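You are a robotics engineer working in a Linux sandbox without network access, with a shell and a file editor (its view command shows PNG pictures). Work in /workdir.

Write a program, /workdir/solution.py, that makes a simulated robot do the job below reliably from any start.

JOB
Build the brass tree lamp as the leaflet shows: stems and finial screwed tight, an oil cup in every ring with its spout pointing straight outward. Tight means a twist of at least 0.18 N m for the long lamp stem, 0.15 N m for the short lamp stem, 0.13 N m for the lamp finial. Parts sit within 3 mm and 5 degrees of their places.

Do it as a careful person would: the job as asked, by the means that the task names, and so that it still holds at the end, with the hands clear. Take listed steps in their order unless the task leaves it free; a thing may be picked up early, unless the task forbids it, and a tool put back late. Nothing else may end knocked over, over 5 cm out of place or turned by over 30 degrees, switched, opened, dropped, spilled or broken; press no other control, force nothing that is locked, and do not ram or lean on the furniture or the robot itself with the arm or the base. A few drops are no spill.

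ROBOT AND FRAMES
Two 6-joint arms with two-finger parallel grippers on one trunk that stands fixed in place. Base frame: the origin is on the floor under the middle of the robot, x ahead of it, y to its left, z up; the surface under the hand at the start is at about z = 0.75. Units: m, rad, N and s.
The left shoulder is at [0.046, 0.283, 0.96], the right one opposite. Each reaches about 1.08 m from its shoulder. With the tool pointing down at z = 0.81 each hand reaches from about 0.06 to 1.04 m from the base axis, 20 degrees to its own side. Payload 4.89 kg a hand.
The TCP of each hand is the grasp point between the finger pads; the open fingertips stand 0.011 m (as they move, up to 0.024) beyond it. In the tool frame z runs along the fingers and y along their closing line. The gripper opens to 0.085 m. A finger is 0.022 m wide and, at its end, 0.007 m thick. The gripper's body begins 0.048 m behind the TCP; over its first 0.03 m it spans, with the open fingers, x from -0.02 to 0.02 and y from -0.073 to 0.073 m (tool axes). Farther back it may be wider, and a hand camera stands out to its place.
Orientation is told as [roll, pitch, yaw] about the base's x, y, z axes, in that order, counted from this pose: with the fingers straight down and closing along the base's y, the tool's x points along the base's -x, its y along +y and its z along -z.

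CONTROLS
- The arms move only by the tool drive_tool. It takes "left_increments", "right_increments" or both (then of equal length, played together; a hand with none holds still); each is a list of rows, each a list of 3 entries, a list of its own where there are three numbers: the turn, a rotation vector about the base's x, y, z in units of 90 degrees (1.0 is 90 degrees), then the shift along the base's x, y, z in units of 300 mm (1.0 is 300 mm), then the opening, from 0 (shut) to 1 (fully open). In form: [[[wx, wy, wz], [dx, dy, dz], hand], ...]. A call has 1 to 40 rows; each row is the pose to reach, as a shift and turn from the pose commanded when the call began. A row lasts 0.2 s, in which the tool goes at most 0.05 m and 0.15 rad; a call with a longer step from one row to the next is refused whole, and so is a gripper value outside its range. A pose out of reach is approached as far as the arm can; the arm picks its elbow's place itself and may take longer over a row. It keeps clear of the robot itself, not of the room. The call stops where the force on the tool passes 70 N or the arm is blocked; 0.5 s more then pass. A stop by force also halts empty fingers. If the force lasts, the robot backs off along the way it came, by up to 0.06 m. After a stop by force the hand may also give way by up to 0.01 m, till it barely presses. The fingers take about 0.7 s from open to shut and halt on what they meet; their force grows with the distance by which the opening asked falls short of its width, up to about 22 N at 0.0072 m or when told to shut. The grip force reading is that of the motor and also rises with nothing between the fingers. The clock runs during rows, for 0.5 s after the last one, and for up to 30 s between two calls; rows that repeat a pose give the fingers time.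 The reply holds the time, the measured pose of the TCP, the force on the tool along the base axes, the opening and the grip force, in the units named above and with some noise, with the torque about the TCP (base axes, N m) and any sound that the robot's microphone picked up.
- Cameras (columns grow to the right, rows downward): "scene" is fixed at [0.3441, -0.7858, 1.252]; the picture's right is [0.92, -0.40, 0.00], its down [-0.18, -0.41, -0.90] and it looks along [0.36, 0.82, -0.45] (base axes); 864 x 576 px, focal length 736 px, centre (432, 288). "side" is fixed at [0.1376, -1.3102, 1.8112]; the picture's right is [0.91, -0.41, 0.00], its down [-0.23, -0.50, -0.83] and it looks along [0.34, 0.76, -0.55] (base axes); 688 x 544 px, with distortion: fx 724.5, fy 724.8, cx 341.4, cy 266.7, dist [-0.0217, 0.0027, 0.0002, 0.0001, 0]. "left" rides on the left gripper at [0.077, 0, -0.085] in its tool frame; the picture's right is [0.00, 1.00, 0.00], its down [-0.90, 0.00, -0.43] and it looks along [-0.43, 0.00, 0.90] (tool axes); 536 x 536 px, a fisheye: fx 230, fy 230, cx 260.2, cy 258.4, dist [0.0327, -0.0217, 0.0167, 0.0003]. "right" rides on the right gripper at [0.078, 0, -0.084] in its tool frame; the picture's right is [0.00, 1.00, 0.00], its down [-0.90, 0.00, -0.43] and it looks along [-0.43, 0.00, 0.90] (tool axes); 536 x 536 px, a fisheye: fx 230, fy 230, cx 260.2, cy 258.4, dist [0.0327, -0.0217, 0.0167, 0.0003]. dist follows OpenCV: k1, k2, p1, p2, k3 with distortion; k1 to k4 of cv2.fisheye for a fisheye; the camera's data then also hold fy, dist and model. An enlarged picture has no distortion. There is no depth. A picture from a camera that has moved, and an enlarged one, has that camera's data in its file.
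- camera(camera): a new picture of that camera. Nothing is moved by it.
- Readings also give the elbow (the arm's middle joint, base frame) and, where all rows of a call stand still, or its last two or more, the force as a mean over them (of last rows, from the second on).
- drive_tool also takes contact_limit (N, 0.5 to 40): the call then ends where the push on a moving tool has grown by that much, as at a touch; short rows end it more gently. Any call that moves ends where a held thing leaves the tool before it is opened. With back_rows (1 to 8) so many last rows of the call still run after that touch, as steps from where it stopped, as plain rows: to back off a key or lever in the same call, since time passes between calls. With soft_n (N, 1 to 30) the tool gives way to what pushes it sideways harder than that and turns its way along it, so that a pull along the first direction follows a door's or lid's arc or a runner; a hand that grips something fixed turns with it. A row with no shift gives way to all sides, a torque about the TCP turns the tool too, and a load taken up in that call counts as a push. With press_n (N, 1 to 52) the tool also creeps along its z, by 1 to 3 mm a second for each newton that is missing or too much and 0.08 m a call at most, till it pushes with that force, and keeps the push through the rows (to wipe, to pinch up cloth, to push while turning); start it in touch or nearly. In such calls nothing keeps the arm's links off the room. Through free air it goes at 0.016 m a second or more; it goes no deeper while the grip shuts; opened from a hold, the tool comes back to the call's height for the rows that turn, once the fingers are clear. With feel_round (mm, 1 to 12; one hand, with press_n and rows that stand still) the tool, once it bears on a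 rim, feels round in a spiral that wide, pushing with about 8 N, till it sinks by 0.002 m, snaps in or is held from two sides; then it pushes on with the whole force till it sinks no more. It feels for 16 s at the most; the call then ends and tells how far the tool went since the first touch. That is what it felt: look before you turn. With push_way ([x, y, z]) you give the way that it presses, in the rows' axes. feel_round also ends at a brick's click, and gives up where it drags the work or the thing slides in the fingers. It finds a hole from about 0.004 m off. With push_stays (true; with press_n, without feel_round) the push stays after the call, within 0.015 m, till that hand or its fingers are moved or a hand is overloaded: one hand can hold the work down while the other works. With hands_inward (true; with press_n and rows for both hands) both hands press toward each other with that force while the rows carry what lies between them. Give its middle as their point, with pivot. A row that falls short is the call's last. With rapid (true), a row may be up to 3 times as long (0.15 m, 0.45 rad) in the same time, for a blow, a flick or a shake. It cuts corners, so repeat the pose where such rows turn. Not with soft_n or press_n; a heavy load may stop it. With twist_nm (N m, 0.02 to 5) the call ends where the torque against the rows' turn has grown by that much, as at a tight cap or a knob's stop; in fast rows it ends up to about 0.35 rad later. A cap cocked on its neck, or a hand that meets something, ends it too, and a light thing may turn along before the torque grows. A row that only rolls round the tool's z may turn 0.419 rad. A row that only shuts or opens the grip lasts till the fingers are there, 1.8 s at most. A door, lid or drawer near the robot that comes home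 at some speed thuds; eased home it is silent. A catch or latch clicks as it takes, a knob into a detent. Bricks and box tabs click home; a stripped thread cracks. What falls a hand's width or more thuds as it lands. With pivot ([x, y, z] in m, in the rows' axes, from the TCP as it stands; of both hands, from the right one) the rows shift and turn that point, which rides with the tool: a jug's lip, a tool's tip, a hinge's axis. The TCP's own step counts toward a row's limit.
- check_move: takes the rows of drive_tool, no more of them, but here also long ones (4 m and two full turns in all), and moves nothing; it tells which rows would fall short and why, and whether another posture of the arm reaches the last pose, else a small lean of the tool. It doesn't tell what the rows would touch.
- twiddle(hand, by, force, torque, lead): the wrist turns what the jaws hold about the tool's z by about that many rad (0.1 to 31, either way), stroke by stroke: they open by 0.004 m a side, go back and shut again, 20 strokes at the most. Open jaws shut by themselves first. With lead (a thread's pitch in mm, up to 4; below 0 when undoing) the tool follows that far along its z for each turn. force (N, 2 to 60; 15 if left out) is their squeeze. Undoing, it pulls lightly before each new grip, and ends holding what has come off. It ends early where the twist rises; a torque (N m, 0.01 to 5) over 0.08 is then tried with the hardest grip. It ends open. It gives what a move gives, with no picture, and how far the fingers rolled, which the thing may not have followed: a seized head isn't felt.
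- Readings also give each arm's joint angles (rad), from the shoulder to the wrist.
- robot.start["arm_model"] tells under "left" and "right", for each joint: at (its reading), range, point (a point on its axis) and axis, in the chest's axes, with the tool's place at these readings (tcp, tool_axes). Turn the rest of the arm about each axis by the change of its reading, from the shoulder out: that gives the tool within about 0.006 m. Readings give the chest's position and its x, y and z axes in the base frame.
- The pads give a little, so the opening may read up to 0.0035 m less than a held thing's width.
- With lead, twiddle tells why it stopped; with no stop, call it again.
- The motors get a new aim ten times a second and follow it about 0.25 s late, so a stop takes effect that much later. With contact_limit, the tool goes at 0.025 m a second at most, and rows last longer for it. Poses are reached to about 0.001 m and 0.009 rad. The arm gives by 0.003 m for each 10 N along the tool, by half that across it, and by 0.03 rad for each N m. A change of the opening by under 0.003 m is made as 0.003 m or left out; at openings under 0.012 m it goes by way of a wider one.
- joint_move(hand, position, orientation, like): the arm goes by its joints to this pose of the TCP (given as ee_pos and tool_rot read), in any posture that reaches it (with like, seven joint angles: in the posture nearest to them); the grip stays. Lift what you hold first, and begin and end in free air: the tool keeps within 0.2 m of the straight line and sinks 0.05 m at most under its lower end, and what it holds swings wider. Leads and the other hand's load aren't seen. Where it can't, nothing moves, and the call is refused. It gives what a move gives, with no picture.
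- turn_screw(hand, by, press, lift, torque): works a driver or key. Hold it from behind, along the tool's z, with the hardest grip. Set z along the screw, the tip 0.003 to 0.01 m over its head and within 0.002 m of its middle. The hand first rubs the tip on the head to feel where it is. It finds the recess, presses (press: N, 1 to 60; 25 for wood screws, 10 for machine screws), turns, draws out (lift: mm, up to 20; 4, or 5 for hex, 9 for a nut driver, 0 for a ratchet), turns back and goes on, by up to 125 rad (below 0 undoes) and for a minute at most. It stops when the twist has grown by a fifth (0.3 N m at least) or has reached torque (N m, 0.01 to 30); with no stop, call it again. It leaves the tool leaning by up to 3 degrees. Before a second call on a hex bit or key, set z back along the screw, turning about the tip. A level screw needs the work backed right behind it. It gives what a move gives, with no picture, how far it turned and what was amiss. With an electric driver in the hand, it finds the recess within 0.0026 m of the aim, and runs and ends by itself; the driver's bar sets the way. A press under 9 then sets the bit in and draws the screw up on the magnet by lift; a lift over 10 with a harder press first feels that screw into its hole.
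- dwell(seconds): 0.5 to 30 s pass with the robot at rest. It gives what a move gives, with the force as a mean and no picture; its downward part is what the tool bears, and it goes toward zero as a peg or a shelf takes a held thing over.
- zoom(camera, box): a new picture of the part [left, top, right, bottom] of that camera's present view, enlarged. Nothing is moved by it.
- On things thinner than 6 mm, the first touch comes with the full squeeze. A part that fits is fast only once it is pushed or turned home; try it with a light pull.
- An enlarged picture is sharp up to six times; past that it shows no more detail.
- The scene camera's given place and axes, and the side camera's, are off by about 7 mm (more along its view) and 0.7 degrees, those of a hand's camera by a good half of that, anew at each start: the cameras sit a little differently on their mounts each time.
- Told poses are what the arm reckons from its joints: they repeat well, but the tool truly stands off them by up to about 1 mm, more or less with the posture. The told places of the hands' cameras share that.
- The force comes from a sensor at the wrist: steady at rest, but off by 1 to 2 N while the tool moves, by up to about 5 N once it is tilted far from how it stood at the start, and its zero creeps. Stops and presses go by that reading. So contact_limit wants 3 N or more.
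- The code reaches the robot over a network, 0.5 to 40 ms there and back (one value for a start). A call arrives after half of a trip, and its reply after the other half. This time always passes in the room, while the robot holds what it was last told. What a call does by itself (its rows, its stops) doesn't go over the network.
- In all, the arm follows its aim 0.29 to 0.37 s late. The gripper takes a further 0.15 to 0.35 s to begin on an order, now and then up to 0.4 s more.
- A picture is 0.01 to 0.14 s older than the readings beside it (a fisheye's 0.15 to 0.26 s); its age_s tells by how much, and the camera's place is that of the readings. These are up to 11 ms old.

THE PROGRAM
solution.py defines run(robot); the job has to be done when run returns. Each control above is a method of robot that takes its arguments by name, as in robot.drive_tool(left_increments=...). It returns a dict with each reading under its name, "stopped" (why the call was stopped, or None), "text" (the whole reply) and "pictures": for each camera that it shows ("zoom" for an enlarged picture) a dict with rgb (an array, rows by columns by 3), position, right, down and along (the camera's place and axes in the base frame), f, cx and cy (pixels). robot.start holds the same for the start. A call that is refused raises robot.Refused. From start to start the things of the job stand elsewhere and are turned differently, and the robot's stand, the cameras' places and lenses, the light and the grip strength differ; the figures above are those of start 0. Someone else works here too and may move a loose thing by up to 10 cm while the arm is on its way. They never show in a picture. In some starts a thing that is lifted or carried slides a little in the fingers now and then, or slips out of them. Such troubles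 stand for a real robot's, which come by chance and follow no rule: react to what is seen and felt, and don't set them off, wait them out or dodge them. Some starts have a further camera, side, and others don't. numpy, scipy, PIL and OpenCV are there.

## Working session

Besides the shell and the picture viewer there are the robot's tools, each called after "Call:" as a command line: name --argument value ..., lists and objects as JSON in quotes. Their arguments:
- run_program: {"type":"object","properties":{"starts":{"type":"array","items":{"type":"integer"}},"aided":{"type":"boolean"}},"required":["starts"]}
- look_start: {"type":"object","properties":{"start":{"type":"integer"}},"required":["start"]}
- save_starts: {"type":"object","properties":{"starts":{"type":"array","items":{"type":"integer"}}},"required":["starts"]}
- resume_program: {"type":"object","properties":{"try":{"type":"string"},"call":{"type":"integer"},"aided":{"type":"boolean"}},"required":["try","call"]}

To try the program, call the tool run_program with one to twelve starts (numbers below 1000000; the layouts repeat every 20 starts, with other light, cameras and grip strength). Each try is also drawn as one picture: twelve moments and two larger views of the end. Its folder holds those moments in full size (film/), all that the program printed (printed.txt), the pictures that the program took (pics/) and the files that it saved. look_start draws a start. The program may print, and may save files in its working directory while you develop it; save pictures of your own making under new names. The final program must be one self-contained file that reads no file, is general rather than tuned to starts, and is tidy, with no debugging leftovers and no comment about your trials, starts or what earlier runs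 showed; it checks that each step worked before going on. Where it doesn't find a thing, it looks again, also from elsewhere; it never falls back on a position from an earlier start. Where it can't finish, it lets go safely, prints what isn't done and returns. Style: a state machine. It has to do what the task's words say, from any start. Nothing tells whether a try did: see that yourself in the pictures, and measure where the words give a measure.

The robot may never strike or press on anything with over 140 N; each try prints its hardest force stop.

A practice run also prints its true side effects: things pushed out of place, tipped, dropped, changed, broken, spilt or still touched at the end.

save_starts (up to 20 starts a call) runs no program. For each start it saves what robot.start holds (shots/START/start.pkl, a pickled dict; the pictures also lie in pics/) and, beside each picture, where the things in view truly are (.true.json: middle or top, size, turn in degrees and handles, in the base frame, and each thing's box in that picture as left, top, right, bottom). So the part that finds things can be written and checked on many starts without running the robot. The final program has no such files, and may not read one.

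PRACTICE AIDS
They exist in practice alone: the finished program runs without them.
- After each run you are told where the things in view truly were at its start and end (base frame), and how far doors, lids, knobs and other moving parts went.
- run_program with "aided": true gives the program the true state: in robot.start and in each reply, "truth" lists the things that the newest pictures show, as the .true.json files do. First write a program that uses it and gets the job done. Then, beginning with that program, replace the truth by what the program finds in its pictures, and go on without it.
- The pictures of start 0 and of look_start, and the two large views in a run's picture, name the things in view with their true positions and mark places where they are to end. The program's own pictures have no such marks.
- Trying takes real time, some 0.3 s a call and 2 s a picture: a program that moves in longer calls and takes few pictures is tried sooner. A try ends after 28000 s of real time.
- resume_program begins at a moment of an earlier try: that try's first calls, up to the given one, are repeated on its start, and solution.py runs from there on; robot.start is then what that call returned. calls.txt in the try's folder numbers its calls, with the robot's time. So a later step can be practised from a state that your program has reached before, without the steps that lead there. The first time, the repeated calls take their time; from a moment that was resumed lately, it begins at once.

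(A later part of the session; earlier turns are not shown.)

```bash
cd /workdir && cat src/60_job.py
```

```text
# ---------------------------------------------------------------- the job

class Job(Station):
    """The state machine. Each state does one thing, checks it, and returns the next state."""
    MOST_TROUBLES, MOST_MOVES, MOST_DEAD_ENDS, MOST_SETBACKS = 40, 100, 3, 3
    STROKE = 3.0

    def __init__(self, robot):
        super().__init__(robot)
        self.move = self.last_seen = None
        self.troubles = self.moves = self.dead_ends = self.tries = self.setbacks = 0
        self.lost = collections.Counter()
        self.inspected = self.lamp_in_doubt = self.load_in_doubt = False

    def run(self, state):
        while state:
            try:
                state = state()
            except Trouble as trouble:
                print(f'{state.__name__}: {trouble}')
                self.troubles += 1
                state = self.recover if self.troubles < self.MOST_TROUBLES else self.finish

    def look_round(self):
        """Finds the leaflet, the mat and the foot in wide views from high up."""
        bench, pictures = self.bench, []
        bench.unseen = 0.28
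        for hand in self.hands:
            place = 0.74 - 0.03 * (self.troubles % 4), math.copysign(0.12 + 0.04 * (self.troubles % 3), hand.arm.base[1]), 1.12
            self.travel(hand, Pose(DOWN, place).turned(-0.3 * Y))
            pictures.append(hand.picture(np.array([0.76, 0, bench.level]), 0.3))
        corners = (0.4, -0.65), (1.15, 0.65)
        bench.leaflet = find_leaflet(Plan(pictures, *corners, bench.level))
        plan = Plan(pictures, *corners, bench.level, [bench.leaflet])
        bench.mat = find_mat(plan)
        for foot in plan.candidates(FOOT, FOOT.rests[0], 1):
            bench.lamp[FOOT_STEP], bench.unseen = foot, 0.115
            return self.survey
        raise Trouble('the lamp foot was not seen')

    def survey(self):
        """Calibrates each hand's camera on the foot and finds the parts."""
        bench, pictures = self.bench, []
        for hand in self.hands[::-1]:
            known = bench.lamp.foot
            hand.mount, foot = calibrate(self.look_around(hand, known.pose(Z * 0.04), 0.09, CALIBRATION_VIEWS), known)
            if pictures and np.linalg.norm(known.pose.p - foot.pose.p) < 4 * MM:
                hand.offset = hand.offset + known.pose.p - foot.pose.p
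            else:
                bench.lamp[FOOT_STEP], bench.level = foot, foot.pose.p[2]
            for point in self.lookouts(hand):
                pictures += self.look_down(hand, point, 0.39, 0.21)
        bench.leaflet = fit_leaflet(pictures, upright((*bench.leaflet.pose.p[:2], bench.level), bench.leaflet.pose.yaw))
        bench.mat = find_mat(self.plan_of(pictures, bench.fixtures()))
        bench.loose = self.plan_of(pictures, bench.fixtures()).find(bench.missing(), BELIEVABLE)
        self.note_bare_places(pictures)
        bench.unseen = 0.0
        return self.choose

    def choose(self):
        """Plans the next move."""
        bench, self.tries, self.setbacks = self.bench, 0, 0
        self.lost &= bench.missing()
        if self.moves >= self.MOST_MOVES or self.dead_ends >= self.MOST_DEAD_ENDS:
            return self.finish
        if bench.missing() - self.lost:
            return self.search
        if self.lamp_in_doubt:
            return self.inspect
        step = next((step for step in STEPS if step not in bench.lamp), None)
        if step is None:
            return self.finish if self.inspected else self.inspect
        self.move, self.moves = Planner(bench, self.hands).next_move(step), self.moves + 1
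        if self.move:
            return self.approach
        self.dead_ends += 1
        self.lost.clear()
        for body in [body for body in bench.loose if body.shape is step.shape]:
            self.last_seen = body.middle
            self.review(pictures := self.look_closely(body.middle))
            bench.replace(body)
            self.pick_out(pictures, body.middle)
        raise Trouble(f'no way was found to bring the {describe(step)}')

    def search(self):
        """Looks for missing parts: where one was last seen, about the lamp, and then all over the table."""
        bench, self.bench.tried_spots = self.bench, []
        points = [point for hand in self.hands for point in self.lookouts(hand)]
        points += [np.array([bench.mat[0][0] - 0.15, y, bench.level]) for y in np.linspace(*bench.mat[:, 1], 4)]
        first = points[0] if self.last_seen is None else self.last_seen
        looks = [functools.partial(self.look_over, point)
                 for point in [first, *sorted(points, key=lambda point: np.linalg.norm(point - first))]]
        near_lamp = np.linalg.norm((first - bench.lamp.foot.pose.p)[:2]) < LAMP_RADIUS + 0.02
        looks.insert(0 if near_lamp else 1, self.look_over_lamp)
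        for look in looks:
            look()
            if not bench.missing() - self.lost:
                return self.choose
        self.lost = bench.missing()
        raise Trouble('not found: ' + ', '.join(shape.name for shape in self.lost))

    def approach(self):
        """Goes over the part and looks at it closely."""
        hand, body, grip = self.move[:3]
        hand.asked, self.inspected, self.last_seen = grip.opening, False, body.middle
        self.bench.failed_grips.append(body.pose @ grip.tool)
        self.travel(hand, above(body.pose @ grip.tool, HOVER, grip.way))
        self.bench.failed_grips.pop()
        pictures, others = [hand.picture(body.middle, body.shape.radius + 15 * MM)], self.bench.others(body)
        seen = fit_resting(pictures, body, others, 8 * MM)
        if merit(pictures, seen, others) < 0.55:
            self.bench.failed_grips.append(body.pose @ grip.tool)
            self.bench.replace(body)
            raise Trouble(f'the {body.shape.name} is not where it was')
        self.move = self.move._replace(body=self.bench.replace(body, seen))
        turn = np.linalg.norm(rotvec(seen.pose.R @ body.pose.R.T))
        return self.grasp if np.linalg.norm(seen.middle - body.middle) < 4 * MM and turn < 8 * DEG else self.choose

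    def grasp(self):
        """Goes down and closes on the part."""
        hand, body, grip = self.move[:3]
        tool, hold = body.pose @ grip.tool, grip.hold
        self.bench.failed_grips.append(tool)
        if hand.feel_to((above(tool, HOVER - 5 * MM, grip.way), 2 * MM), (above(tool, 10 * MM, grip.way), 5 * MM), (tool, 2.5 * MM)):
            raise Trouble(f'the fingers touched something on their way to the {body.shape.name}')
        hand.set_opening(0)
        if not hold.width - 4 * MM < hand.opening < grip.width + 2 * MM:
            raise Trouble(f'the fingers did not close on the {body.shape.name}')
        inside = hand.pose.inv() @ body.pose
        share = np.clip((hand.opening + 1.3 * MM - hold.width) / (grip.width - hold.width + 0.1 * MM), 0, 1)
        aside = share * grip.tool.inv()(Z * hold.height)[1]
        hand.load = body.at(inside.shifted(Y * (aside - inside(Z * hold.height)[1])))
        self.bench.replace(body)
        self.bench.failed_grips.pop()
        return self.drag if self.move.dragged else self.lift

    def drag(self):
        """Pulls the part over the mat to its goal, or till it meets something."""
        self.load_in_doubt = self.move.hand.feel_to((self.tool_at(1 * MM), 3 * MM), limit=8.0)
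        return self.release

    def lift(self):
        """Lifts the part off."""
        self.move.hand.move(above(self.move.hand.pose, HOVER, self.move.grip.way), step=0.02)
        return self.carry

    def goal(self):
        """Where the part is to go."""
        goal, step = self.move.goal, self.move.step
        if step is None:
            return goal
        if step.shape in SPINDLES:
            return upright(self.bench.lamp.place(step).p, goal.yaw)
        return min(self.bench.lamp.places(step), key=lambda place: abs(wrap(place.yaw - goal.yaw)))

    def tool_at(self, height):
        """The tool's pose that has the held part so high above its goal."""
        return above(self.goal() @ self.move.hand.load.pose.inv(), height)

    def carry(self):
        """Takes the part over its goal."""
        self.travel(self.move.hand, self.tool_at(45 * MM))
        return self.aim

    def aim(self):
        """Sees how the part sits in the fingers and where the lamp stands."""
        hand, step, others = self.move.hand, self.move.step, self.bench.others()
        if not hand.gripping:
            raise Trouble('the part has left the fingers')
        picture = hand.picture((hand.held.middle + self.goal().p) / 2, max(hand.load.shape.radius + 0.03, 0.08))
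        held = fit_held(picture, hand.held, others)
        self.load_in_doubt = agreement([picture], held, others) < 0.35
        if not self.load_in_doubt:
            hand.load = held.at(picture.tool.inv() @ held.pose)
        if step and self.load_in_doubt:
            raise Trouble(f'the {held.shape.name} was not seen well in the fingers')
        if step and step.shape in SPINDLES and hand.load.pose.tilt < math.pi - 2.5 * DEG:
            raise Trouble(f'the {held.shape.name} is askew in the fingers')
        if step and not self.check_lamp([picture], [held]):
            self.lamp_in_doubt = True
            raise Trouble('the lamp does not look as it should')
        if step and step.shape in SPINDLES and not self.check_top_tier():
            raise Trouble(f'the {TIERS[step.level].name} has been turned')
        return self.lower if np.linalg.norm(self.tool_at(45 * MM).p - hand.pose.p) < 15 * MM else self.carry

    def lower(self):
        """Lowers the part till it rests at its goal, or a spindle on the start of the thread."""
        hand, step = self.move.hand, self.move.step
        if step is None:
            entry = 30 * MM * self.load_in_doubt
        elif step.shape is CUP:
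            entry = RING_HEIGHT - RING_FLOOR
        else:
            entry = (self.bench.lamp.stud_top(step.level) - self.goal().p)[2]
        hand.settle(self.tool_at(entry + 10 * MM))
        hand.feel_to((self.tool_at(entry + 4 * MM), 3 * MM), (self.tool_at(-1.5 * MM), 1.2 * MM))
        short, threaded = (hand.held.pose.p - self.goal().p)[2], step and step.shape in SPINDLES
        if not hand.gripping:
            raise Trouble('the part has left the fingers')
        if short < (entry if threaded else 5 * MM) - 2.5 * MM:
            return self.screw if threaded else self.release
        self.tries += 1
        if step is None and (self.load_in_doubt or self.tries >= 2):
            self.load_in_doubt = True
            return self.release
        hand.move(self.tool_at(45 * MM), step=0.02)
        if self.tries >= 3:
            self.lamp_in_doubt = True
            raise Trouble(f'the {hand.load.shape.name} does not go down')
        return self.aim

    def let_go(self):
        """Notes the part at its goal; one that may topple or roll there has to be found anew."""
        hand, body, step = self.move.hand, self.move.body.at(self.goal()), self.move.step
        hand.load, self.last_seen = None, body.middle
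        if step:
            self.bench.lamp[step] = body
        elif standing(body) and not self.load_in_doubt:
            self.bench.replace(None, body)

    def centre_on_spindle(self, roll):
        """Sets the open fingers squarely round the spindle that is on the lamp."""
        hand, grip, step = self.move.hand, self.move.grip, self.move.step
        hand.set_opening(grip.opening)
        hand.settle(hand.arm.posed(self.bench.lamp.place(step)(grip.tool.p), -Z, roll))

    def screw(self):
        """Runs the spindle down its thread, to a little short of its seat."""
        hand, spindle = self.move.hand, self.move.step.shape
        self.let_go()
        left = 2 * math.pi * spindle.turns - 0.7 * self.STROKE
        while left > 0.5 and not hand.call('twiddle', hand=hand.side, by=min(left, 31), force=10, lead=spindle.pitch, torque=0.08):
            left -= max(1.0, hand.reading['fingers rolled'])
            self.centre_on_spindle(hand.arm.roll(hand.pose))
        return self.seat

    def seat(self):
        """Turns the spindle slowly till it meets its seat."""
        hand, pitch = self.move.hand, self.move.step.shape.pitch * MM
        for _ in range(16):
            self.centre_on_spindle(self.STROKE / 2)
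            hand.set_opening(0)
            stroke = [hand.pose.turned(-Z * turn).shifted(-Z * turn * pitch / (2 * math.pi))
                      for turn in np.linspace(0, self.STROKE, 61)[1:]]
            if hand.follow(stroke, twist_nm=0.06):
                return self.tighten
        return self.unscrew

    def tighten(self):
        """Turns the spindle on, a little at a time, till the wrist reads more than the twist that counts as tight.

        The pads' hold on the round band comes and goes as they slip, so the twist is also read after short steps.
        """
        hand, spindle = self.move.hand, self.move.step.shape
        for attempt in range(12):
            enough = spindle.twist + max(0.09 - 0.02 * attempt, 0.04)
            self.centre_on_spindle(0)
            if 'torque asked' in (hand.call('twiddle', hand=hand.side, by=0.3, force=60, lead=spindle.pitch, torque=enough) or ''):
                return self.release
            self.centre_on_spindle(0)
            hand.wait(1.0)
            zero = hand.read('torque')[2]
            hand.set_opening(0)
            for _ in range(7):
                hand.follow([hand.pose.turned(-Z * turn) for turn in (0.045, 0.09)])
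                if hand.read('torque')[2] - zero > enough:
                    return self.release
        return self.unscrew

    def unscrew(self):
        """Takes off a spindle that hasn't come down tight on its seat, to begin with it anew."""
        hand, grip, step = self.move.hand, self.move.grip, self.move.step
        tool = hand.arm.posed(self.bench.lamp[step].pose(grip.tool.p), -Z, 0)
        hand.set_opening(grip.opening)
        self.travel(hand, above(tool))
        hand.feel_to((tool, 3 * MM))
        for _ in range(5):
            hand.call('twiddle', hand=hand.side, by=-31, force=40, lead=-step.shape.pitch)
            if hand.opening < grip.width + 1 * MM:
                hand.asked, hand.load = 0, self.bench.lamp.pop(step).at(grip.tool.inv())
                self.rise(hand)
                raise Trouble(f'the {step.shape.name} did not come tight on its seat')
            self.centre_on_spindle(hand.arm.roll(hand.pose))
        self.bench.flaws.append(f'the {step.shape.name} is not tight on its seat')
        return self.finish

    def release(self):
        """Lets go and lifts the hand clear."""
        hand = self.move.hand
        hand.set_opening(self.move.grip.opening)
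        self.let_go()
        self.rise(hand)
        return self.check if self.move.step else self.choose

    def check(self):
        """Sees that the part sits on the lamp as it should."""
        bench, hand, step = self.bench, self.move.hand, self.move.step
        place = bench.lamp[step].pose.p
        pictures = [hand.picture(place, 0.07 if step.shape is CUP else TIERS[step.level].radius + 0.02)]
        if step.shape in SPINDLES:
            pictures += self.look_aslant(hand, place, 0.24, 0.12, 2, np.linspace(-1, 1, 5))
        fits = self.check_lamp(pictures) or self.check_lamp(self.look_at_lamp())
        if step.shape in TIERS:
            if not fits:
                del bench.lamp[step]
            elif self.check_top_tier():
                return self.choose
        elif self.check_part(pictures, step):
            return self.choose
        elif step in bench.lamp:
            return self.unscrew
        raise Trouble(f'the {describe(step)} does not sit as it should')

    def inspect(self):
        """Looks the whole lamp over."""
        self.look_over_lamp()
        self.inspected, self.lamp_in_doubt = True, False
        return self.choose

    def free(self, hand):
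        """Opens a shut hand, after lowering what it still holds till that rests on something."""
        if hand.load and hand.gripping:
            hand.feel_to((above(hand.pose, TABLE_HEIGHT - hand.pose.p[2]), 4 * MM))
        if hand.load:
            hand.load, self.last_seen = None, hand.pose.p
        if hand.asked == 0:
            hand.set_opening(hand.opening + 12 * MM)

    def recover(self):
        """Frees the hands, so that the job can go on from what is on the table."""
        self.setbacks += 1
        for hand in self.hands:
            if hand.load:
                hand.wait(1.0)
            if not (hand.load and hand.gripping) or self.setbacks > self.MOST_SETBACKS:
                self.free(hand)
            if self.room(hand).gap(hand.pose) < 8 * MM:
                self.rise(hand)
            if hand.load:
                self.move, self.tries = Planner(self.bench, self.hands).putting_down(hand), 0
                return self.carry
        return self.look_round if self.bench.unseen else self.choose

    def finish(self):
        """Sets down what is still held, takes the hands clear, and tells what isn't done."""
        for hand in self.hands:
            with contextlib.suppress(Trouble):
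                self.free(hand)
                if self.room(hand).gap(hand.pose) < TRAVEL_GAP:
                    self.rise(hand)
                self.park(hand)
        lamp = self.bench.lamp
        undone = self.bench.flaws + [f'the {describe(step)} is not in its place'
                                     for step in STEPS if not lamp.holds(lamp.get(step), step, share=1)]
        print('Not done: ' + '; '.join(undone) + '.' if undone else 'The lamp is built.')
        return None


def run(robot):
    job = Job(robot)
    job.run(job.look_round)
```

```bash
cd /workdir && cat src/00_head.py src/30_hand.py src/40_bench.py
```

```text
"""Builds the brass tree lamp in the leaflet's order.

The parts are found by fitting their known shapes to the hand cameras' pictures.
run() steps through a state machine; each state checks its own result.
"""
import collections
import contextlib
import copy
import functools
import itertools
import math

import cv2
import numpy as np
from scipy.optimize import least_squares
from scipy.spatial import cKDTree
from scipy.spatial.transform import Rotation

MM = 1e-3
DEG = math.pi / 180
X, Y, Z = np.eye(3)


class Trouble(Exception):
    """A step didn't work; the state machine decides how to go on."""


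# ---------------------------------------------------------------- geometry

def rot(vector):
    return Rotation.from_rotvec(vector).as_matrix()


def rotvec(matrix):
    return Rotation.from_matrix(matrix).as_rotvec()


def unit(v):
    return v / (np.linalg.norm(v, axis=-1, keepdims=True) + 1e-15)


def wrap(angle, period=2 * math.pi):
    return (angle + period / 2) % period - period / 2


def heading(angle):
    return np.array([math.cos(angle), math.sin(angle), 0.0])


def bearing(v):
    return math.atan2(v[1], v[0])


def angle_between(a, b):
    return math.atan2(np.linalg.norm(np.cross(a, b)), a @ b)


def swing(a, b):
    """The smallest rotation that takes the direction a to b."""
    return rot(unit(np.cross(a, b)) * angle_between(a, b))


class Pose:
    """A rigid placement: rotation R and position p."""

    def __init__(self, R=np.eye(3), p=(0, 0, 0)):
        self.R, self.p = np.array(R, float), np.array(p, float)

    def __matmul__(self, other):
        return Pose(self.R @ other.R, self.R @ other.p + self.p)

    def __call__(self, points):
        return np.asarray(points) @ self.R.T + self.p

    def inv(self):
        return Pose(self.R.T, -self.R.T @ self.p)

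    def shifted(self, step):
        return Pose(self.R, self.p + step)

    def turned(self, vector, about=None):
        about = self.p if about is None else about
        turn = rot(vector)
        return Pose(turn @ self.R, about + turn @ (self.p - about))

    @property
    def axis(self):
        return self.R[:, 2]

    @property
    def yaw(self):
        return bearing(self.R[:, 0])

    @property
    def tilt(self):
        return angle_between(self.axis, Z)


def upright(p, yaw=0.0):
    return Pose(rot(Z * yaw), p)


# ---------------------------------------------------------------- arms and hands

DOWN = np.diag([-1.0, 1.0, -1.0])
FULL_OPENING, PAD_WIDTH = 85.3 * MM, 22 * MM
TOLD_MOUNT = Pose(np.array([[0, 1, 0], [-0.90286, 0, -0.42993], [-0.42993, 0, 0.90286]]).T, (0.0769, 0, -0.0843))


def fingertip(opening):
    """How far the pads reach beyond the TCP."""
    return np.interp(opening / MM, [0, 30, 41, 51, 70, 85], [24, 23.7, 22.4, 21, 16.5, 11]) * MM


def gripper_boxes(opening):
    """The gripper as boxes in the tool frame: (box, low or high corner, axis)."""
    half, tip = opening / 2 / MM, fingertip(opening) / MM
    side = [[(-11, half, tip - 17), (11, half + 7, tip)],
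            [(-11, half, tip - 43), (11, half + 11.5, tip - 14)],
            [(-19, half, tip - 61), (19, min(half + 38, 73), tip - 43)],
            [(-20, 0, -100), (20, 73, min(tip - 61, -48))]]
    other = [[(x0, -y1, z0), (x1, -y0, z1)] for (x0, y0, z0), (x1, y1, z1) in side]
    rest = [[(-38, -38, -200), (38, 38, -88)], [(30, -15, -122), (98, 15, -76)], [(-55, -22, -122), (-30, 22, -78)]]
    return np.array(side + other + rest, float) * MM


def box_loft(low, high):
    (x0, y0, z0), (x1, y1, z1) = low / MM, high / MM
    return prism([(x0, y0), (x1, y0), (x1, y1), (x0, y1)], z0, z1)


def box_corners(boxes):
    return np.stack([boxes[:, [i, j, k], [0, 1, 2]] for i in (0, 1) for j in (0, 1) for k in (0, 1)], 1).reshape(-1, 3)


def box_distance(points, boxes):
    if not len(points):
        return 1.0
    outside = np.maximum(boxes[:, None, 0] - points, points - boxes[:, None, 1])
    return math.sqrt((np.maximum(outside, 0) ** 2).sum(2).min())


def segment_distance(points, a, b):
    share = np.clip((points - a) @ (b - a) / ((b - a) @ (b - a)), 0, 1)
    return np.linalg.norm(points - a - share[:, None] * (b - a), axis=1).min(initial=1.0)


class Arm:
    """Elbow-up kinematics of one arm, measured from the robot's own description of it."""

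    def __init__(self, start, side):
        model = start['arm_model'][side]
        points = np.array(model['point']) + start['chest position']
        across = np.array(model['axis'][1])
        flat = points - np.outer(points @ across, across)
        self.base = points[0]
        self.upper_arm, self.forearm = np.linalg.norm(flat[3] - flat[1]), np.linalg.norm(flat[4] - flat[3])
        self.offset, self.wrist = (points[6] - points[0]) @ across, np.linalg.norm(flat[6, :2] - flat[4, :2])
        self.tool = np.linalg.norm(points[5] - start['chest position'] - model['tcp'] + self.wrist * unit(
            np.cross(across, Z)))
        self.roll_limit = model['range'][6][1] - 0.06

    def wrist_frame(self, p, axis):
        """The wrist's place, the direction across the arm's plane, and the axis of the last joint but one."""
        wrist = p - self.tool * axis
        out = (wrist - self.base)[:2]
        forward = bearing(out) - math.asin(np.clip(self.offset / np.linalg.norm(out), -1, 1))
        across = heading(forward + math.pi / 2)
        return wrist, across, unit(np.cross(axis, across))

    def roll(self, pose):
        """The angle of the last joint."""
        ahead = self.wrist_frame(pose.p, pose.axis)[2]
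        return math.atan2(np.cross(ahead, pose.R[:, 0]) @ pose.axis, -ahead @ pose.R[:, 0])

    def posed(self, p, axis, roll):
        x = rot(-axis * roll) @ -self.wrist_frame(p, axis)[2]
        return Pose(np.column_stack([x, np.cross(axis, x), axis]), p)

    def slack(self, pose):
        """How much farther the arm could stretch; negative where the pose can't be had."""
        wrist, across, ahead = self.wrist_frame(pose.p, pose.axis)
        span = np.linalg.norm(wrist - self.wrist * ahead - self.offset * across - self.base)
        if abs(self.roll(pose)) > self.roll_limit or abs(pose.axis @ across) > 0.9 or span < 0.3:
            return -1.0
        return self.upper_arm + self.forearm - 0.006 - span

    def links(self, pose):
        """The wrist and forearm as capsules: two ends and a radius each."""
        wrist, across, ahead = self.wrist_frame(pose.p, pose.axis)
        knuckle = wrist - self.wrist * ahead
        line = knuckle - self.offset * across - self.base
        span = min(np.linalg.norm(line), self.upper_arm + self.forearm)
        bend = math.acos(min(1.0, (self.upper_arm ** 2 + span ** 2 - self.forearm ** 2) / (2 * self.upper_arm * span)))
        elbow = self.base + self.upper_arm * (rot(-across * bend) @ unit(line))
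        return [(wrist + 0.09 * pose.axis, wrist - 0.03 * pose.axis, 0.046), (wrist, knuckle - 0.03 * ahead, 0.046),
                (knuckle, self.base + line, 0.048), (self.base + line, elbow, 0.05)]

    def between(self, a, b, step, turn):
        """Poses from a (left out) to b, the last joint turning the way that its range allows."""
        roll_a, roll_b = self.roll(a), self.roll(b)
        lean = rotvec(swing(a.axis, b.axis))
        spin = abs(roll_b - roll_a) + np.linalg.norm(lean) + abs(wrap(bearing(b.p - self.base) - bearing(a.p - self.base)))
        count = int(max(np.linalg.norm(b.p - a.p) / step, spin / turn)) + 1
        return [self.posed(a.p + s * (b.p - a.p), rot(s * lean) @ a.axis, roll_a + s * (roll_b - roll_a))
                for s in np.arange(1, count + 1) / count]


class Hand:
    """One arm with its gripper and camera. Poses are in the frame in which the cameras place things."""

    def __init__(self, robot, side):
        self.robot, self.side, self.arm = robot, side, Arm(robot.start, side)
        self.reading, self.lens = robot.start, robot.start['pictures'][side]
        self.white = white_level(self.lens['rgb'])
        self.mount, self.offset, self.bias = TOLD_MOUNT, np.zeros(3), np.zeros(3)
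        self.asked = FULL_OPENING
        self.load = None
        self.tool_of(self.lens)

    def read(self, name):
        return np.array(self.reading[f'{self.side}_{name}'], float)

    @property
    def pose(self):
        R = Rotation.from_euler('xyz', self.read('tool_rot')).as_matrix() @ DOWN
        return Pose(R, self.read('ee_pos') + self.bias + self.offset)

    @property
    def opening(self):
        return float(self.read('opening'))

    @property
    def held(self):
        """The load where it is now; load itself is told in the tool's frame."""
        return self.load.at(self.pose @ self.load.pose)

    @property
    def gripping(self):
        return self.asked == 0 and self.opening > 4 * MM

    def tool_of(self, data):
        axes = Rotation.from_matrix(np.column_stack([data['right'], data['down'], data['along']])).as_matrix()
        tool = Pose(axes, data['position']) @ TOLD_MOUNT.inv()
        self.bias = tool.p - self.read('ee_pos')
        return tool.shifted(self.offset)

    def call(self, control, /, **arguments):
        try:
            self.reading = getattr(self.robot, control)(**arguments)
        except self.robot.Refused as refusal:
            raise Trouble(f'{control} was refused: {refusal}')
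        return self.reading['stopped']

    def follow(self, poses, **options):
        """Drives through the poses, one a row. Returns why it ended early, or None."""
        poses, grip = list(poses), self.asked / FULL_OPENING
        while poses:
            here, rows = self.pose, []
            while poses and len(rows) < 40 and np.linalg.norm(turn := rotvec(poses[0].R @ here.R.T)) < 2.9:
                last = poses.pop(0)
                rows.append([(turn / (math.pi / 2)).tolist(), ((last.p - here.p) / 0.3).tolist(), grip])
            if stopped := self.call('drive_tool', **{f'{self.side}_increments': rows}, **options):
                return stopped
            if np.linalg.norm(self.pose.p - last.p) > 6 * MM and 'press_n' not in options:
                return 'the arm fell short'
        return None

    def leg(self, a, b, step, turn=0.12):
        """Rows along the straight way from a to b, easing in at the start and out at the end."""
        poses = [a, *self.arm.between(a, b, step / 10, turn / 10)]
        way = np.cumsum([max(np.linalg.norm(q.p - p.p) / step, np.linalg.norm(rotvec(q.R @ p.R.T)) / turn)
                         for p, q in itertools.pairwise(poses)])
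        marks = [0.0]
        while marks[-1] < way[-1]:
            marks.append(marks[-1] + min(1.0, 0.3 * len(marks), max(0.2, (way[-1] - marks[-1]) / 2)))
        return [poses[1 + i] for i in np.searchsorted(way[:-1], marks[1:])]

    def move(self, *goals, step=0.04, **options):
        rows = [pose for a, b in itertools.pairwise([self.pose, *goals]) for pose in self.leg(a, b, step)]
        if stopped := self.follow(rows + [goals[-1]] * 2, **options):
            raise Trouble(f'the {self.side} hand was stopped: {stopped}')

    def settle(self, goal, **options):
        """Goes to a goal nearby and takes out what is left of the error."""
        for _ in range(3):
            self.move(goal, step=0.015, **options)
            if np.linalg.norm(self.pose.p - goal.p) < 0.25 * MM:
                break

    def feel_to(self, *legs, limit=4.0):
        """Goes along the legs, each a goal and a row's length, unless it touches something. Returns whether it did."""
        poses = [self.pose]
        for goal, step in legs:
            poses += self.arm.between(poses[-1], goal, step, 0.03)
        return bool(self.follow(poses[1:] + poses[-1:], contact_limit=limit))

    def set_opening(self, opening):
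        self.asked = min(opening, FULL_OPENING)
        self.follow([self.pose] * 4)

    def wait(self, seconds=0.5):
        self.call('dwell', seconds=seconds)

    def picture(self, centre, radius):
        """An enlarged picture of a ball of this radius round the centre."""
        sight = (self.pose @ self.mount).inv()(centre)
        aim = np.arctan2(sight[:2], sight[2]).clip(-0.8, 0.8)
        spread = np.arcsin(np.clip(radius / np.hypot(sight[:2], sight[2]), 0.05, 0.9))
        left, top, right, bottom = np.tan(np.clip([aim - spread, aim + spread], -0.92, 0.92)).ravel()
        corners = np.array([(left, top), (right, top), (right, bottom), (left, bottom)])
        angle = np.arctan(np.linalg.norm(corners, axis=1, keepdims=True))
        bent = angle * np.polyval([*self.lens['dist'][::-1], 1], angle ** 2)
        u, v = np.sort(self.lens['f'] * bent * unit(corners) + (self.lens['cx'], self.lens['cy']), axis=0).T
        box = np.array([u[1], v[1], u[2], v[2]]).clip(0, self.lens['rgb'].shape[0] - 1)
        data = self.robot.zoom(camera=self.side, box=box.round().astype(int).tolist())['pictures']['zoom']
        tool, self.white = self.tool_of(data), np.maximum(self.white, white_level(data['rgb']))
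        fingers = Shape([box_loft(*box) for box in gripper_boxes(self.opening)[:8]], spacing=1.0)
        return Picture(data, tool, self.mount, self.white, [Body(fingers, tool)])

    def eye_on(self, point, distance, side, slant, lean=0.0):
        """The tool pose that puts the camera on this side of the point, slanted so far from overhead."""
        R = rot(Z * (side + math.pi)) @ rot(-Y * lean) @ DOWN
        eye = point + distance * (math.sin(slant) * heading(side) + math.cos(slant) * Z)
        return Pose(R, eye - R @ self.mount.p)


# ---------------------------------------------------------------- the table, the lamp, and room to move

Step = collections.namedtuple('Step', 'shape level ring')
FOOT_STEP = Step(FOOT, -1, 0)
STEPS = [step for level, tier in enumerate(TIERS) for step in (
    Step(tier, level, 0), Step(SPINDLES[level], level, 0), *(Step(CUP, level, k) for k in range(tier.arms)))]
ALLOWED_SHIFT, ALLOWED_TURN = 3 * MM, 5 * DEG
TABLE_HEIGHT, TRAVEL_GAP = 0.75, 15 * MM


def describe(step):
    return f'oil cup {step.ring + 1} of the {TIERS[step.level].name}' if step.shape is CUP else step.shape.name


class Lamp(dict):
    """The parts that are on the lamp, by their steps."""

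    @property
    def foot(self):
        return self[FOOT_STEP]

    def tier(self, level):
        return self[Step(TIERS[level], level, 0)]

    def carrier(self, level):
        """The foot or stem whose stud takes the tier and the spindle of this level."""
        return self[Step(SPINDLES[level - 1], level - 1, 0)] if level else self.foot

    def shoulder(self, level):
        return self.carrier(level).pose(Z * self.carrier(level).shape.shoulder)

    def stud_top(self, level):
        return self.carrier(level).pose(Z * self.carrier(level).shape.height)

    def place(self, step):
        """Where the part of this step belongs."""
        if step.shape is CUP:
            return self.tier(step.level).pose @ TIERS[step.level].seat(step.ring)
        if step.shape in SPINDLES:
            return upright(self.shoulder(step.level) + Z * HUB_HEIGHT)
        return upright(self.shoulder(step.level), step.shape.turn + (self.tier(0).pose.yaw if self.tiers() else 0))

    def places(self, step):
        """The poses that do for this step, as the part looks the same in them."""
        place = self.place(step)
        count = step.shape.arms if step.shape in TIERS else 1
        return [place.turned(Z * k * 2 * math.pi / count) for k in range(count)]

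    def holds(self, body, step, share=2 / 3):
        """Whether the body sits as the part of this step should, within this share of what the job allows."""
        if body is None:
            return False
        place = self.place(step)
        aside, height = np.linalg.norm((body.pose.p - place.p)[:2]), abs((body.pose.p - place.p)[2])
        turn = 0 if step.shape in SPINDLES else min(abs(wrap(body.pose.yaw - pose.yaw)) for pose in self.places(step))
        return max(aside, height) < share * ALLOWED_SHIFT and max(body.pose.tilt, turn) < share * ALLOWED_TURN

    def finished(self):
        lamp = Lamp(self)
        for step in STEPS:
            lamp.setdefault(step, Body(step.shape, lamp.place(step)))
        return lamp

    def moved(self, shift, plays=np.zeros((len(TIERS), 3))):
        """The lamp shifted, and each tier with its cups moved on its stud by an x, y and turn of its own."""
        lamp = Lamp()
        for step, body in self.items():
            x, y, turn = plays[step.level] * (step.shape is CUP or step.shape in TIERS)
            lamp[step] = body.at(body.pose.turned(Z * turn, self.foot.pose.p).shifted(shift + x * X + y * Y))
        return lamp

    def frame(self):
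        return [body for step, body in self.items() if step.shape is not CUP]

    def tiers(self):
        return [step for step in STEPS if step.shape in TIERS and step in self]

    def aligned(self, pictures, steps, span, others):
        """The lamp with the tiers of these steps turned, by up to span, as the pictures show them."""
        plays = np.zeros((len(TIERS), 3))
        for step in steps:
            rest = [body for body in self.frame() if body is not self[step]] + others
            plays[step.level, 2] = find_arms(pictures, self[step], min(span, step.shape.period / 2), rest)
        return self.moved(np.zeros(3), plays)

    def fitted(self, pictures, others):
        """The lamp at its best pose nearby. Its cups are left out of the fit, as they may have shifted."""
        def arranged(x):
            return lamp.moved(x[:3], x[4:].reshape(-1, 3) + Z * x[3])

        cups = [body for step, body in self.items() if step.shape is CUP]
        lamp = self.aligned(pictures, self.tiers()[-1:], 5 * DEG, others + cups)
        spread = [3 * MM, 3 * MM, 1 * MM, 2 * DEG] + [0.3 * MM, 0.3 * MM, 0.5 * DEG] * len(TIERS)
        return arranged(adjust(pictures, lambda x: (arranged(x).frame(), None), spread, REACHES, others + cups))

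    def sought(self, pictures, reach, others):
        """The lamp as the pictures show it within this reach of where it is, its tiers turned any way."""
        lamp = self
        for span, step in ((reach, max(reach / 40, 1 * MM)), (3 * MM, 1 * MM)):
            shifts = lattice([X, Y], span, step)
            score = sum(slide(pictures, body, shifts, step, others) for body in lamp.frame() if body.shape not in TIERS)
            lamp = lamp.moved(shifts[np.argmax(score)])
        return lamp.aligned(pictures, lamp.tiers(), math.pi, others).fitted(pictures, others)

    def agreement(self, pictures, others):
        """How well the frame agrees with the pictures: as a whole, or its worst tier among those shown well."""
        scores, counts, tiers = [], [], []
        for body in self.frame():
            rest = [other for other in self.values() if other is not body] + others
            scores.append(agreement(pictures, body, rest))
            counts.append(sum(len(picture.visible_edges(body, rest)) for picture in pictures))
            tiers += scores[-1:] * (body.shape in TIERS and counts[-1] > 150)
        return min([np.dot(scores, counts) / max(sum(counts), 100), *tiers])


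class Bench:
    """What is known to be on the table. unseen is the height to keep clear while things aren't found yet."""

    def __init__(self):
        self.level, self.unseen = TABLE_HEIGHT, 0.0
        self.leaflet = self.mat = None
        self.lamp, self.loose = Lamp(), []
        self.specks, self.bare = (), np.zeros((0, 3))
        self.failed_grips, self.tried_spots, self.flaws = [], [], []

    def floor(self, points, margin=8 * MM):
        """The height of the mat, or of the table beside it, under these points. margin narrows the mat."""
        return self.level if self.mat is None else np.where(within(points, self.mat, margin), self.level, TABLE_HEIGHT)

    def fixtures(self):
        return [self.leaflet, *self.lamp.values()] if self.leaflet else []

    def others(self, body=None):
        return [b for b in self.fixtures() + self.loose if b is not body]

    def cloud(self, without=None):
        return point_tree(tuple(self.others(without)) + self.specks)

    def replace(self, old, new=None):
        self.loose = [body for body in self.loose if body is not old] + ([new] if new else [])
        return new

    def adopt_cups(self):
        """Counts as mounted the loose cups that sit well in a ring."""
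        for step, body in itertools.product(STEPS, self.loose):
            if step.shape is body.shape is CUP and Step(TIERS[step.level], step.level, 0) in self.lamp:
                if step not in self.lamp and self.lamp.holds(body, step):
                    self.lamp[step] = body
                    self.replace(body)

    def missing(self):
        return PARTS - collections.Counter(body.shape for body in self.others())

    def free_spots(self, without):
        """Bare places on the mat, and how far it is from each to the nearest thing as seen from above."""
        return self.bare, cKDTree(self.cloud(without).data[::3, :2]).query(self.bare[:, :2])[0]


@functools.lru_cache(8)
def point_tree(bodies):
    return cKDTree(np.concatenate([np.zeros((1, 3))] + [body.skin for body in bodies]), balanced_tree=False)


class Room:
    """How near a hand, its arm and its load would come to what is on the table."""

    def __init__(self, bench, arm, opening, load=None, without=None):
        self.bench, self.arm, self.load, self.floor = bench, arm, load, bench.level + bench.unseen
        self.cloud, self.boxes = bench.cloud(without), gripper_boxes(opening)
        self.coarse, self.corners = self.cloud.data[::15], box_corners(self.boxes)

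    def near(self, pose, boxes):
        low, high = boxes[:, 0].min(0) - 2 * TRAVEL_GAP, boxes[:, 1].max(0) + 2 * TRAVEL_GAP
        around = self.cloud.query_ball_point(pose((low + high) / 2), np.linalg.norm(high - low) / 2)
        local = pose.inv()(self.cloud.data[around])
        return box_distance(local[((local > low) & (local < high)).all(1)], boxes)

    def height(self, points):
        return (points[:, 2] - self.bench.floor(points, -8 * MM)).min() - self.bench.unseen

    def gap(self, pose):
        """The least distance, told up to twice the travel gap."""
        gaps = [2 * TRAVEL_GAP, self.height(pose(self.corners)), self.near(pose, self.boxes)]
        for a, b, radius in self.arm.links(pose):
            gaps.append(min(segment_distance(self.coarse, a, b), a[2] - self.floor, b[2] - self.floor) - radius - 0.01)
        if self.load:
            points = pose(self.load.skin[::len(self.load.skin) // 300 + 1])
            gaps += [self.height(points), self.cloud.query(points, distance_upper_bound=gaps[0])[0].min()]
        return min(gaps)

    def passes(self, a, b, needed):
        """Whether the straight way is within reach, with the gap that needed(pose) asks for all along."""
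        poses, slack = self.arm.between(a, b, 12 * MM, 0.1), min(0.0, self.arm.slack(a) - 1 * MM)
        return all(self.arm.slack(pose) >= slack and self.gap(pose) >= needed(pose)
                   for pose in poses[2::4] + poses[::4] + poses[1::2])

    def raised(self, pose, height):
        """The pose lifted to this height, and drawn toward the shoulder if the reach asks for that."""
        roll, p = self.arm.roll(pose), np.array([*pose.p[:2], max(height, pose.p[2])])
        for _ in range(30):
            lifted = self.arm.posed(p, pose.axis, roll)
            if self.arm.slack(lifted) >= min(0.01, self.arm.slack(pose)) - 1e-6:
                break
            p = p + 5 * MM * unit((self.arm.base - p) * [1, 1, 0])
        return lifted

    def retreat(self, pose, distance):
        """A pose clear of things: straight up, or back along the fingers where that has more room."""
        def room(goal):
            return min(self.gap(station) for station in self.arm.between(pose, goal, 6 * MM, 0.1)[1:])

        up, back = self.raised(pose, pose.p[2] + distance), pose.shifted(-pose.axis * distance)
        return back if room(up) < 1 * MM < room(back) and self.arm.slack(back) > 0 else up

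    def route(self, start, goal, margin=TRAVEL_GAP):
        """The legs of a low, short and clear way to the goal, or None. Only near its ends may it be as tight as they are."""
        ends = [(pose.p, min(self.gap(pose), margin) - 1.5 * MM) for pose in (start, goal)]
        if self.arm.slack(goal) < 0 or ends[1][1] < 0:
            return None

        def needed(pose):
            return min(margin, *(gap + 0.1 * np.linalg.norm(pose.p - p) for p, gap in ends))

        detours = [(0, 0.0, 0), *itertools.product(range(3), (0.04, 0.1, 0.2), range(0, 360, 60))]
        options = itertools.product(np.arange(0, 0.42, 0.03), detours)
        for rise, (which, size, way) in sorted(options, key=lambda option: option[0] + option[1][1]):
            height = min(start.p[2], goal.p[2]) + rise
            stations = [self.raised(start, height), self.raised(goal, height)]
            if which == 2:
                across = self.arm.between(*stations, 0.02, 0.1)
                stations.insert(1, across[len(across) // 2])
            k = (0, -1, 1)[which]
            stations[k] = self.arm.posed(stations[k].p + size * heading(way * DEG), stations[k].axis, self.arm.roll(stations[k]))
            if all(self.passes(a, b, needed) for a, b in itertools.pairwise([start, *stations, goal])):
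                return stations + [goal]
        return None
```

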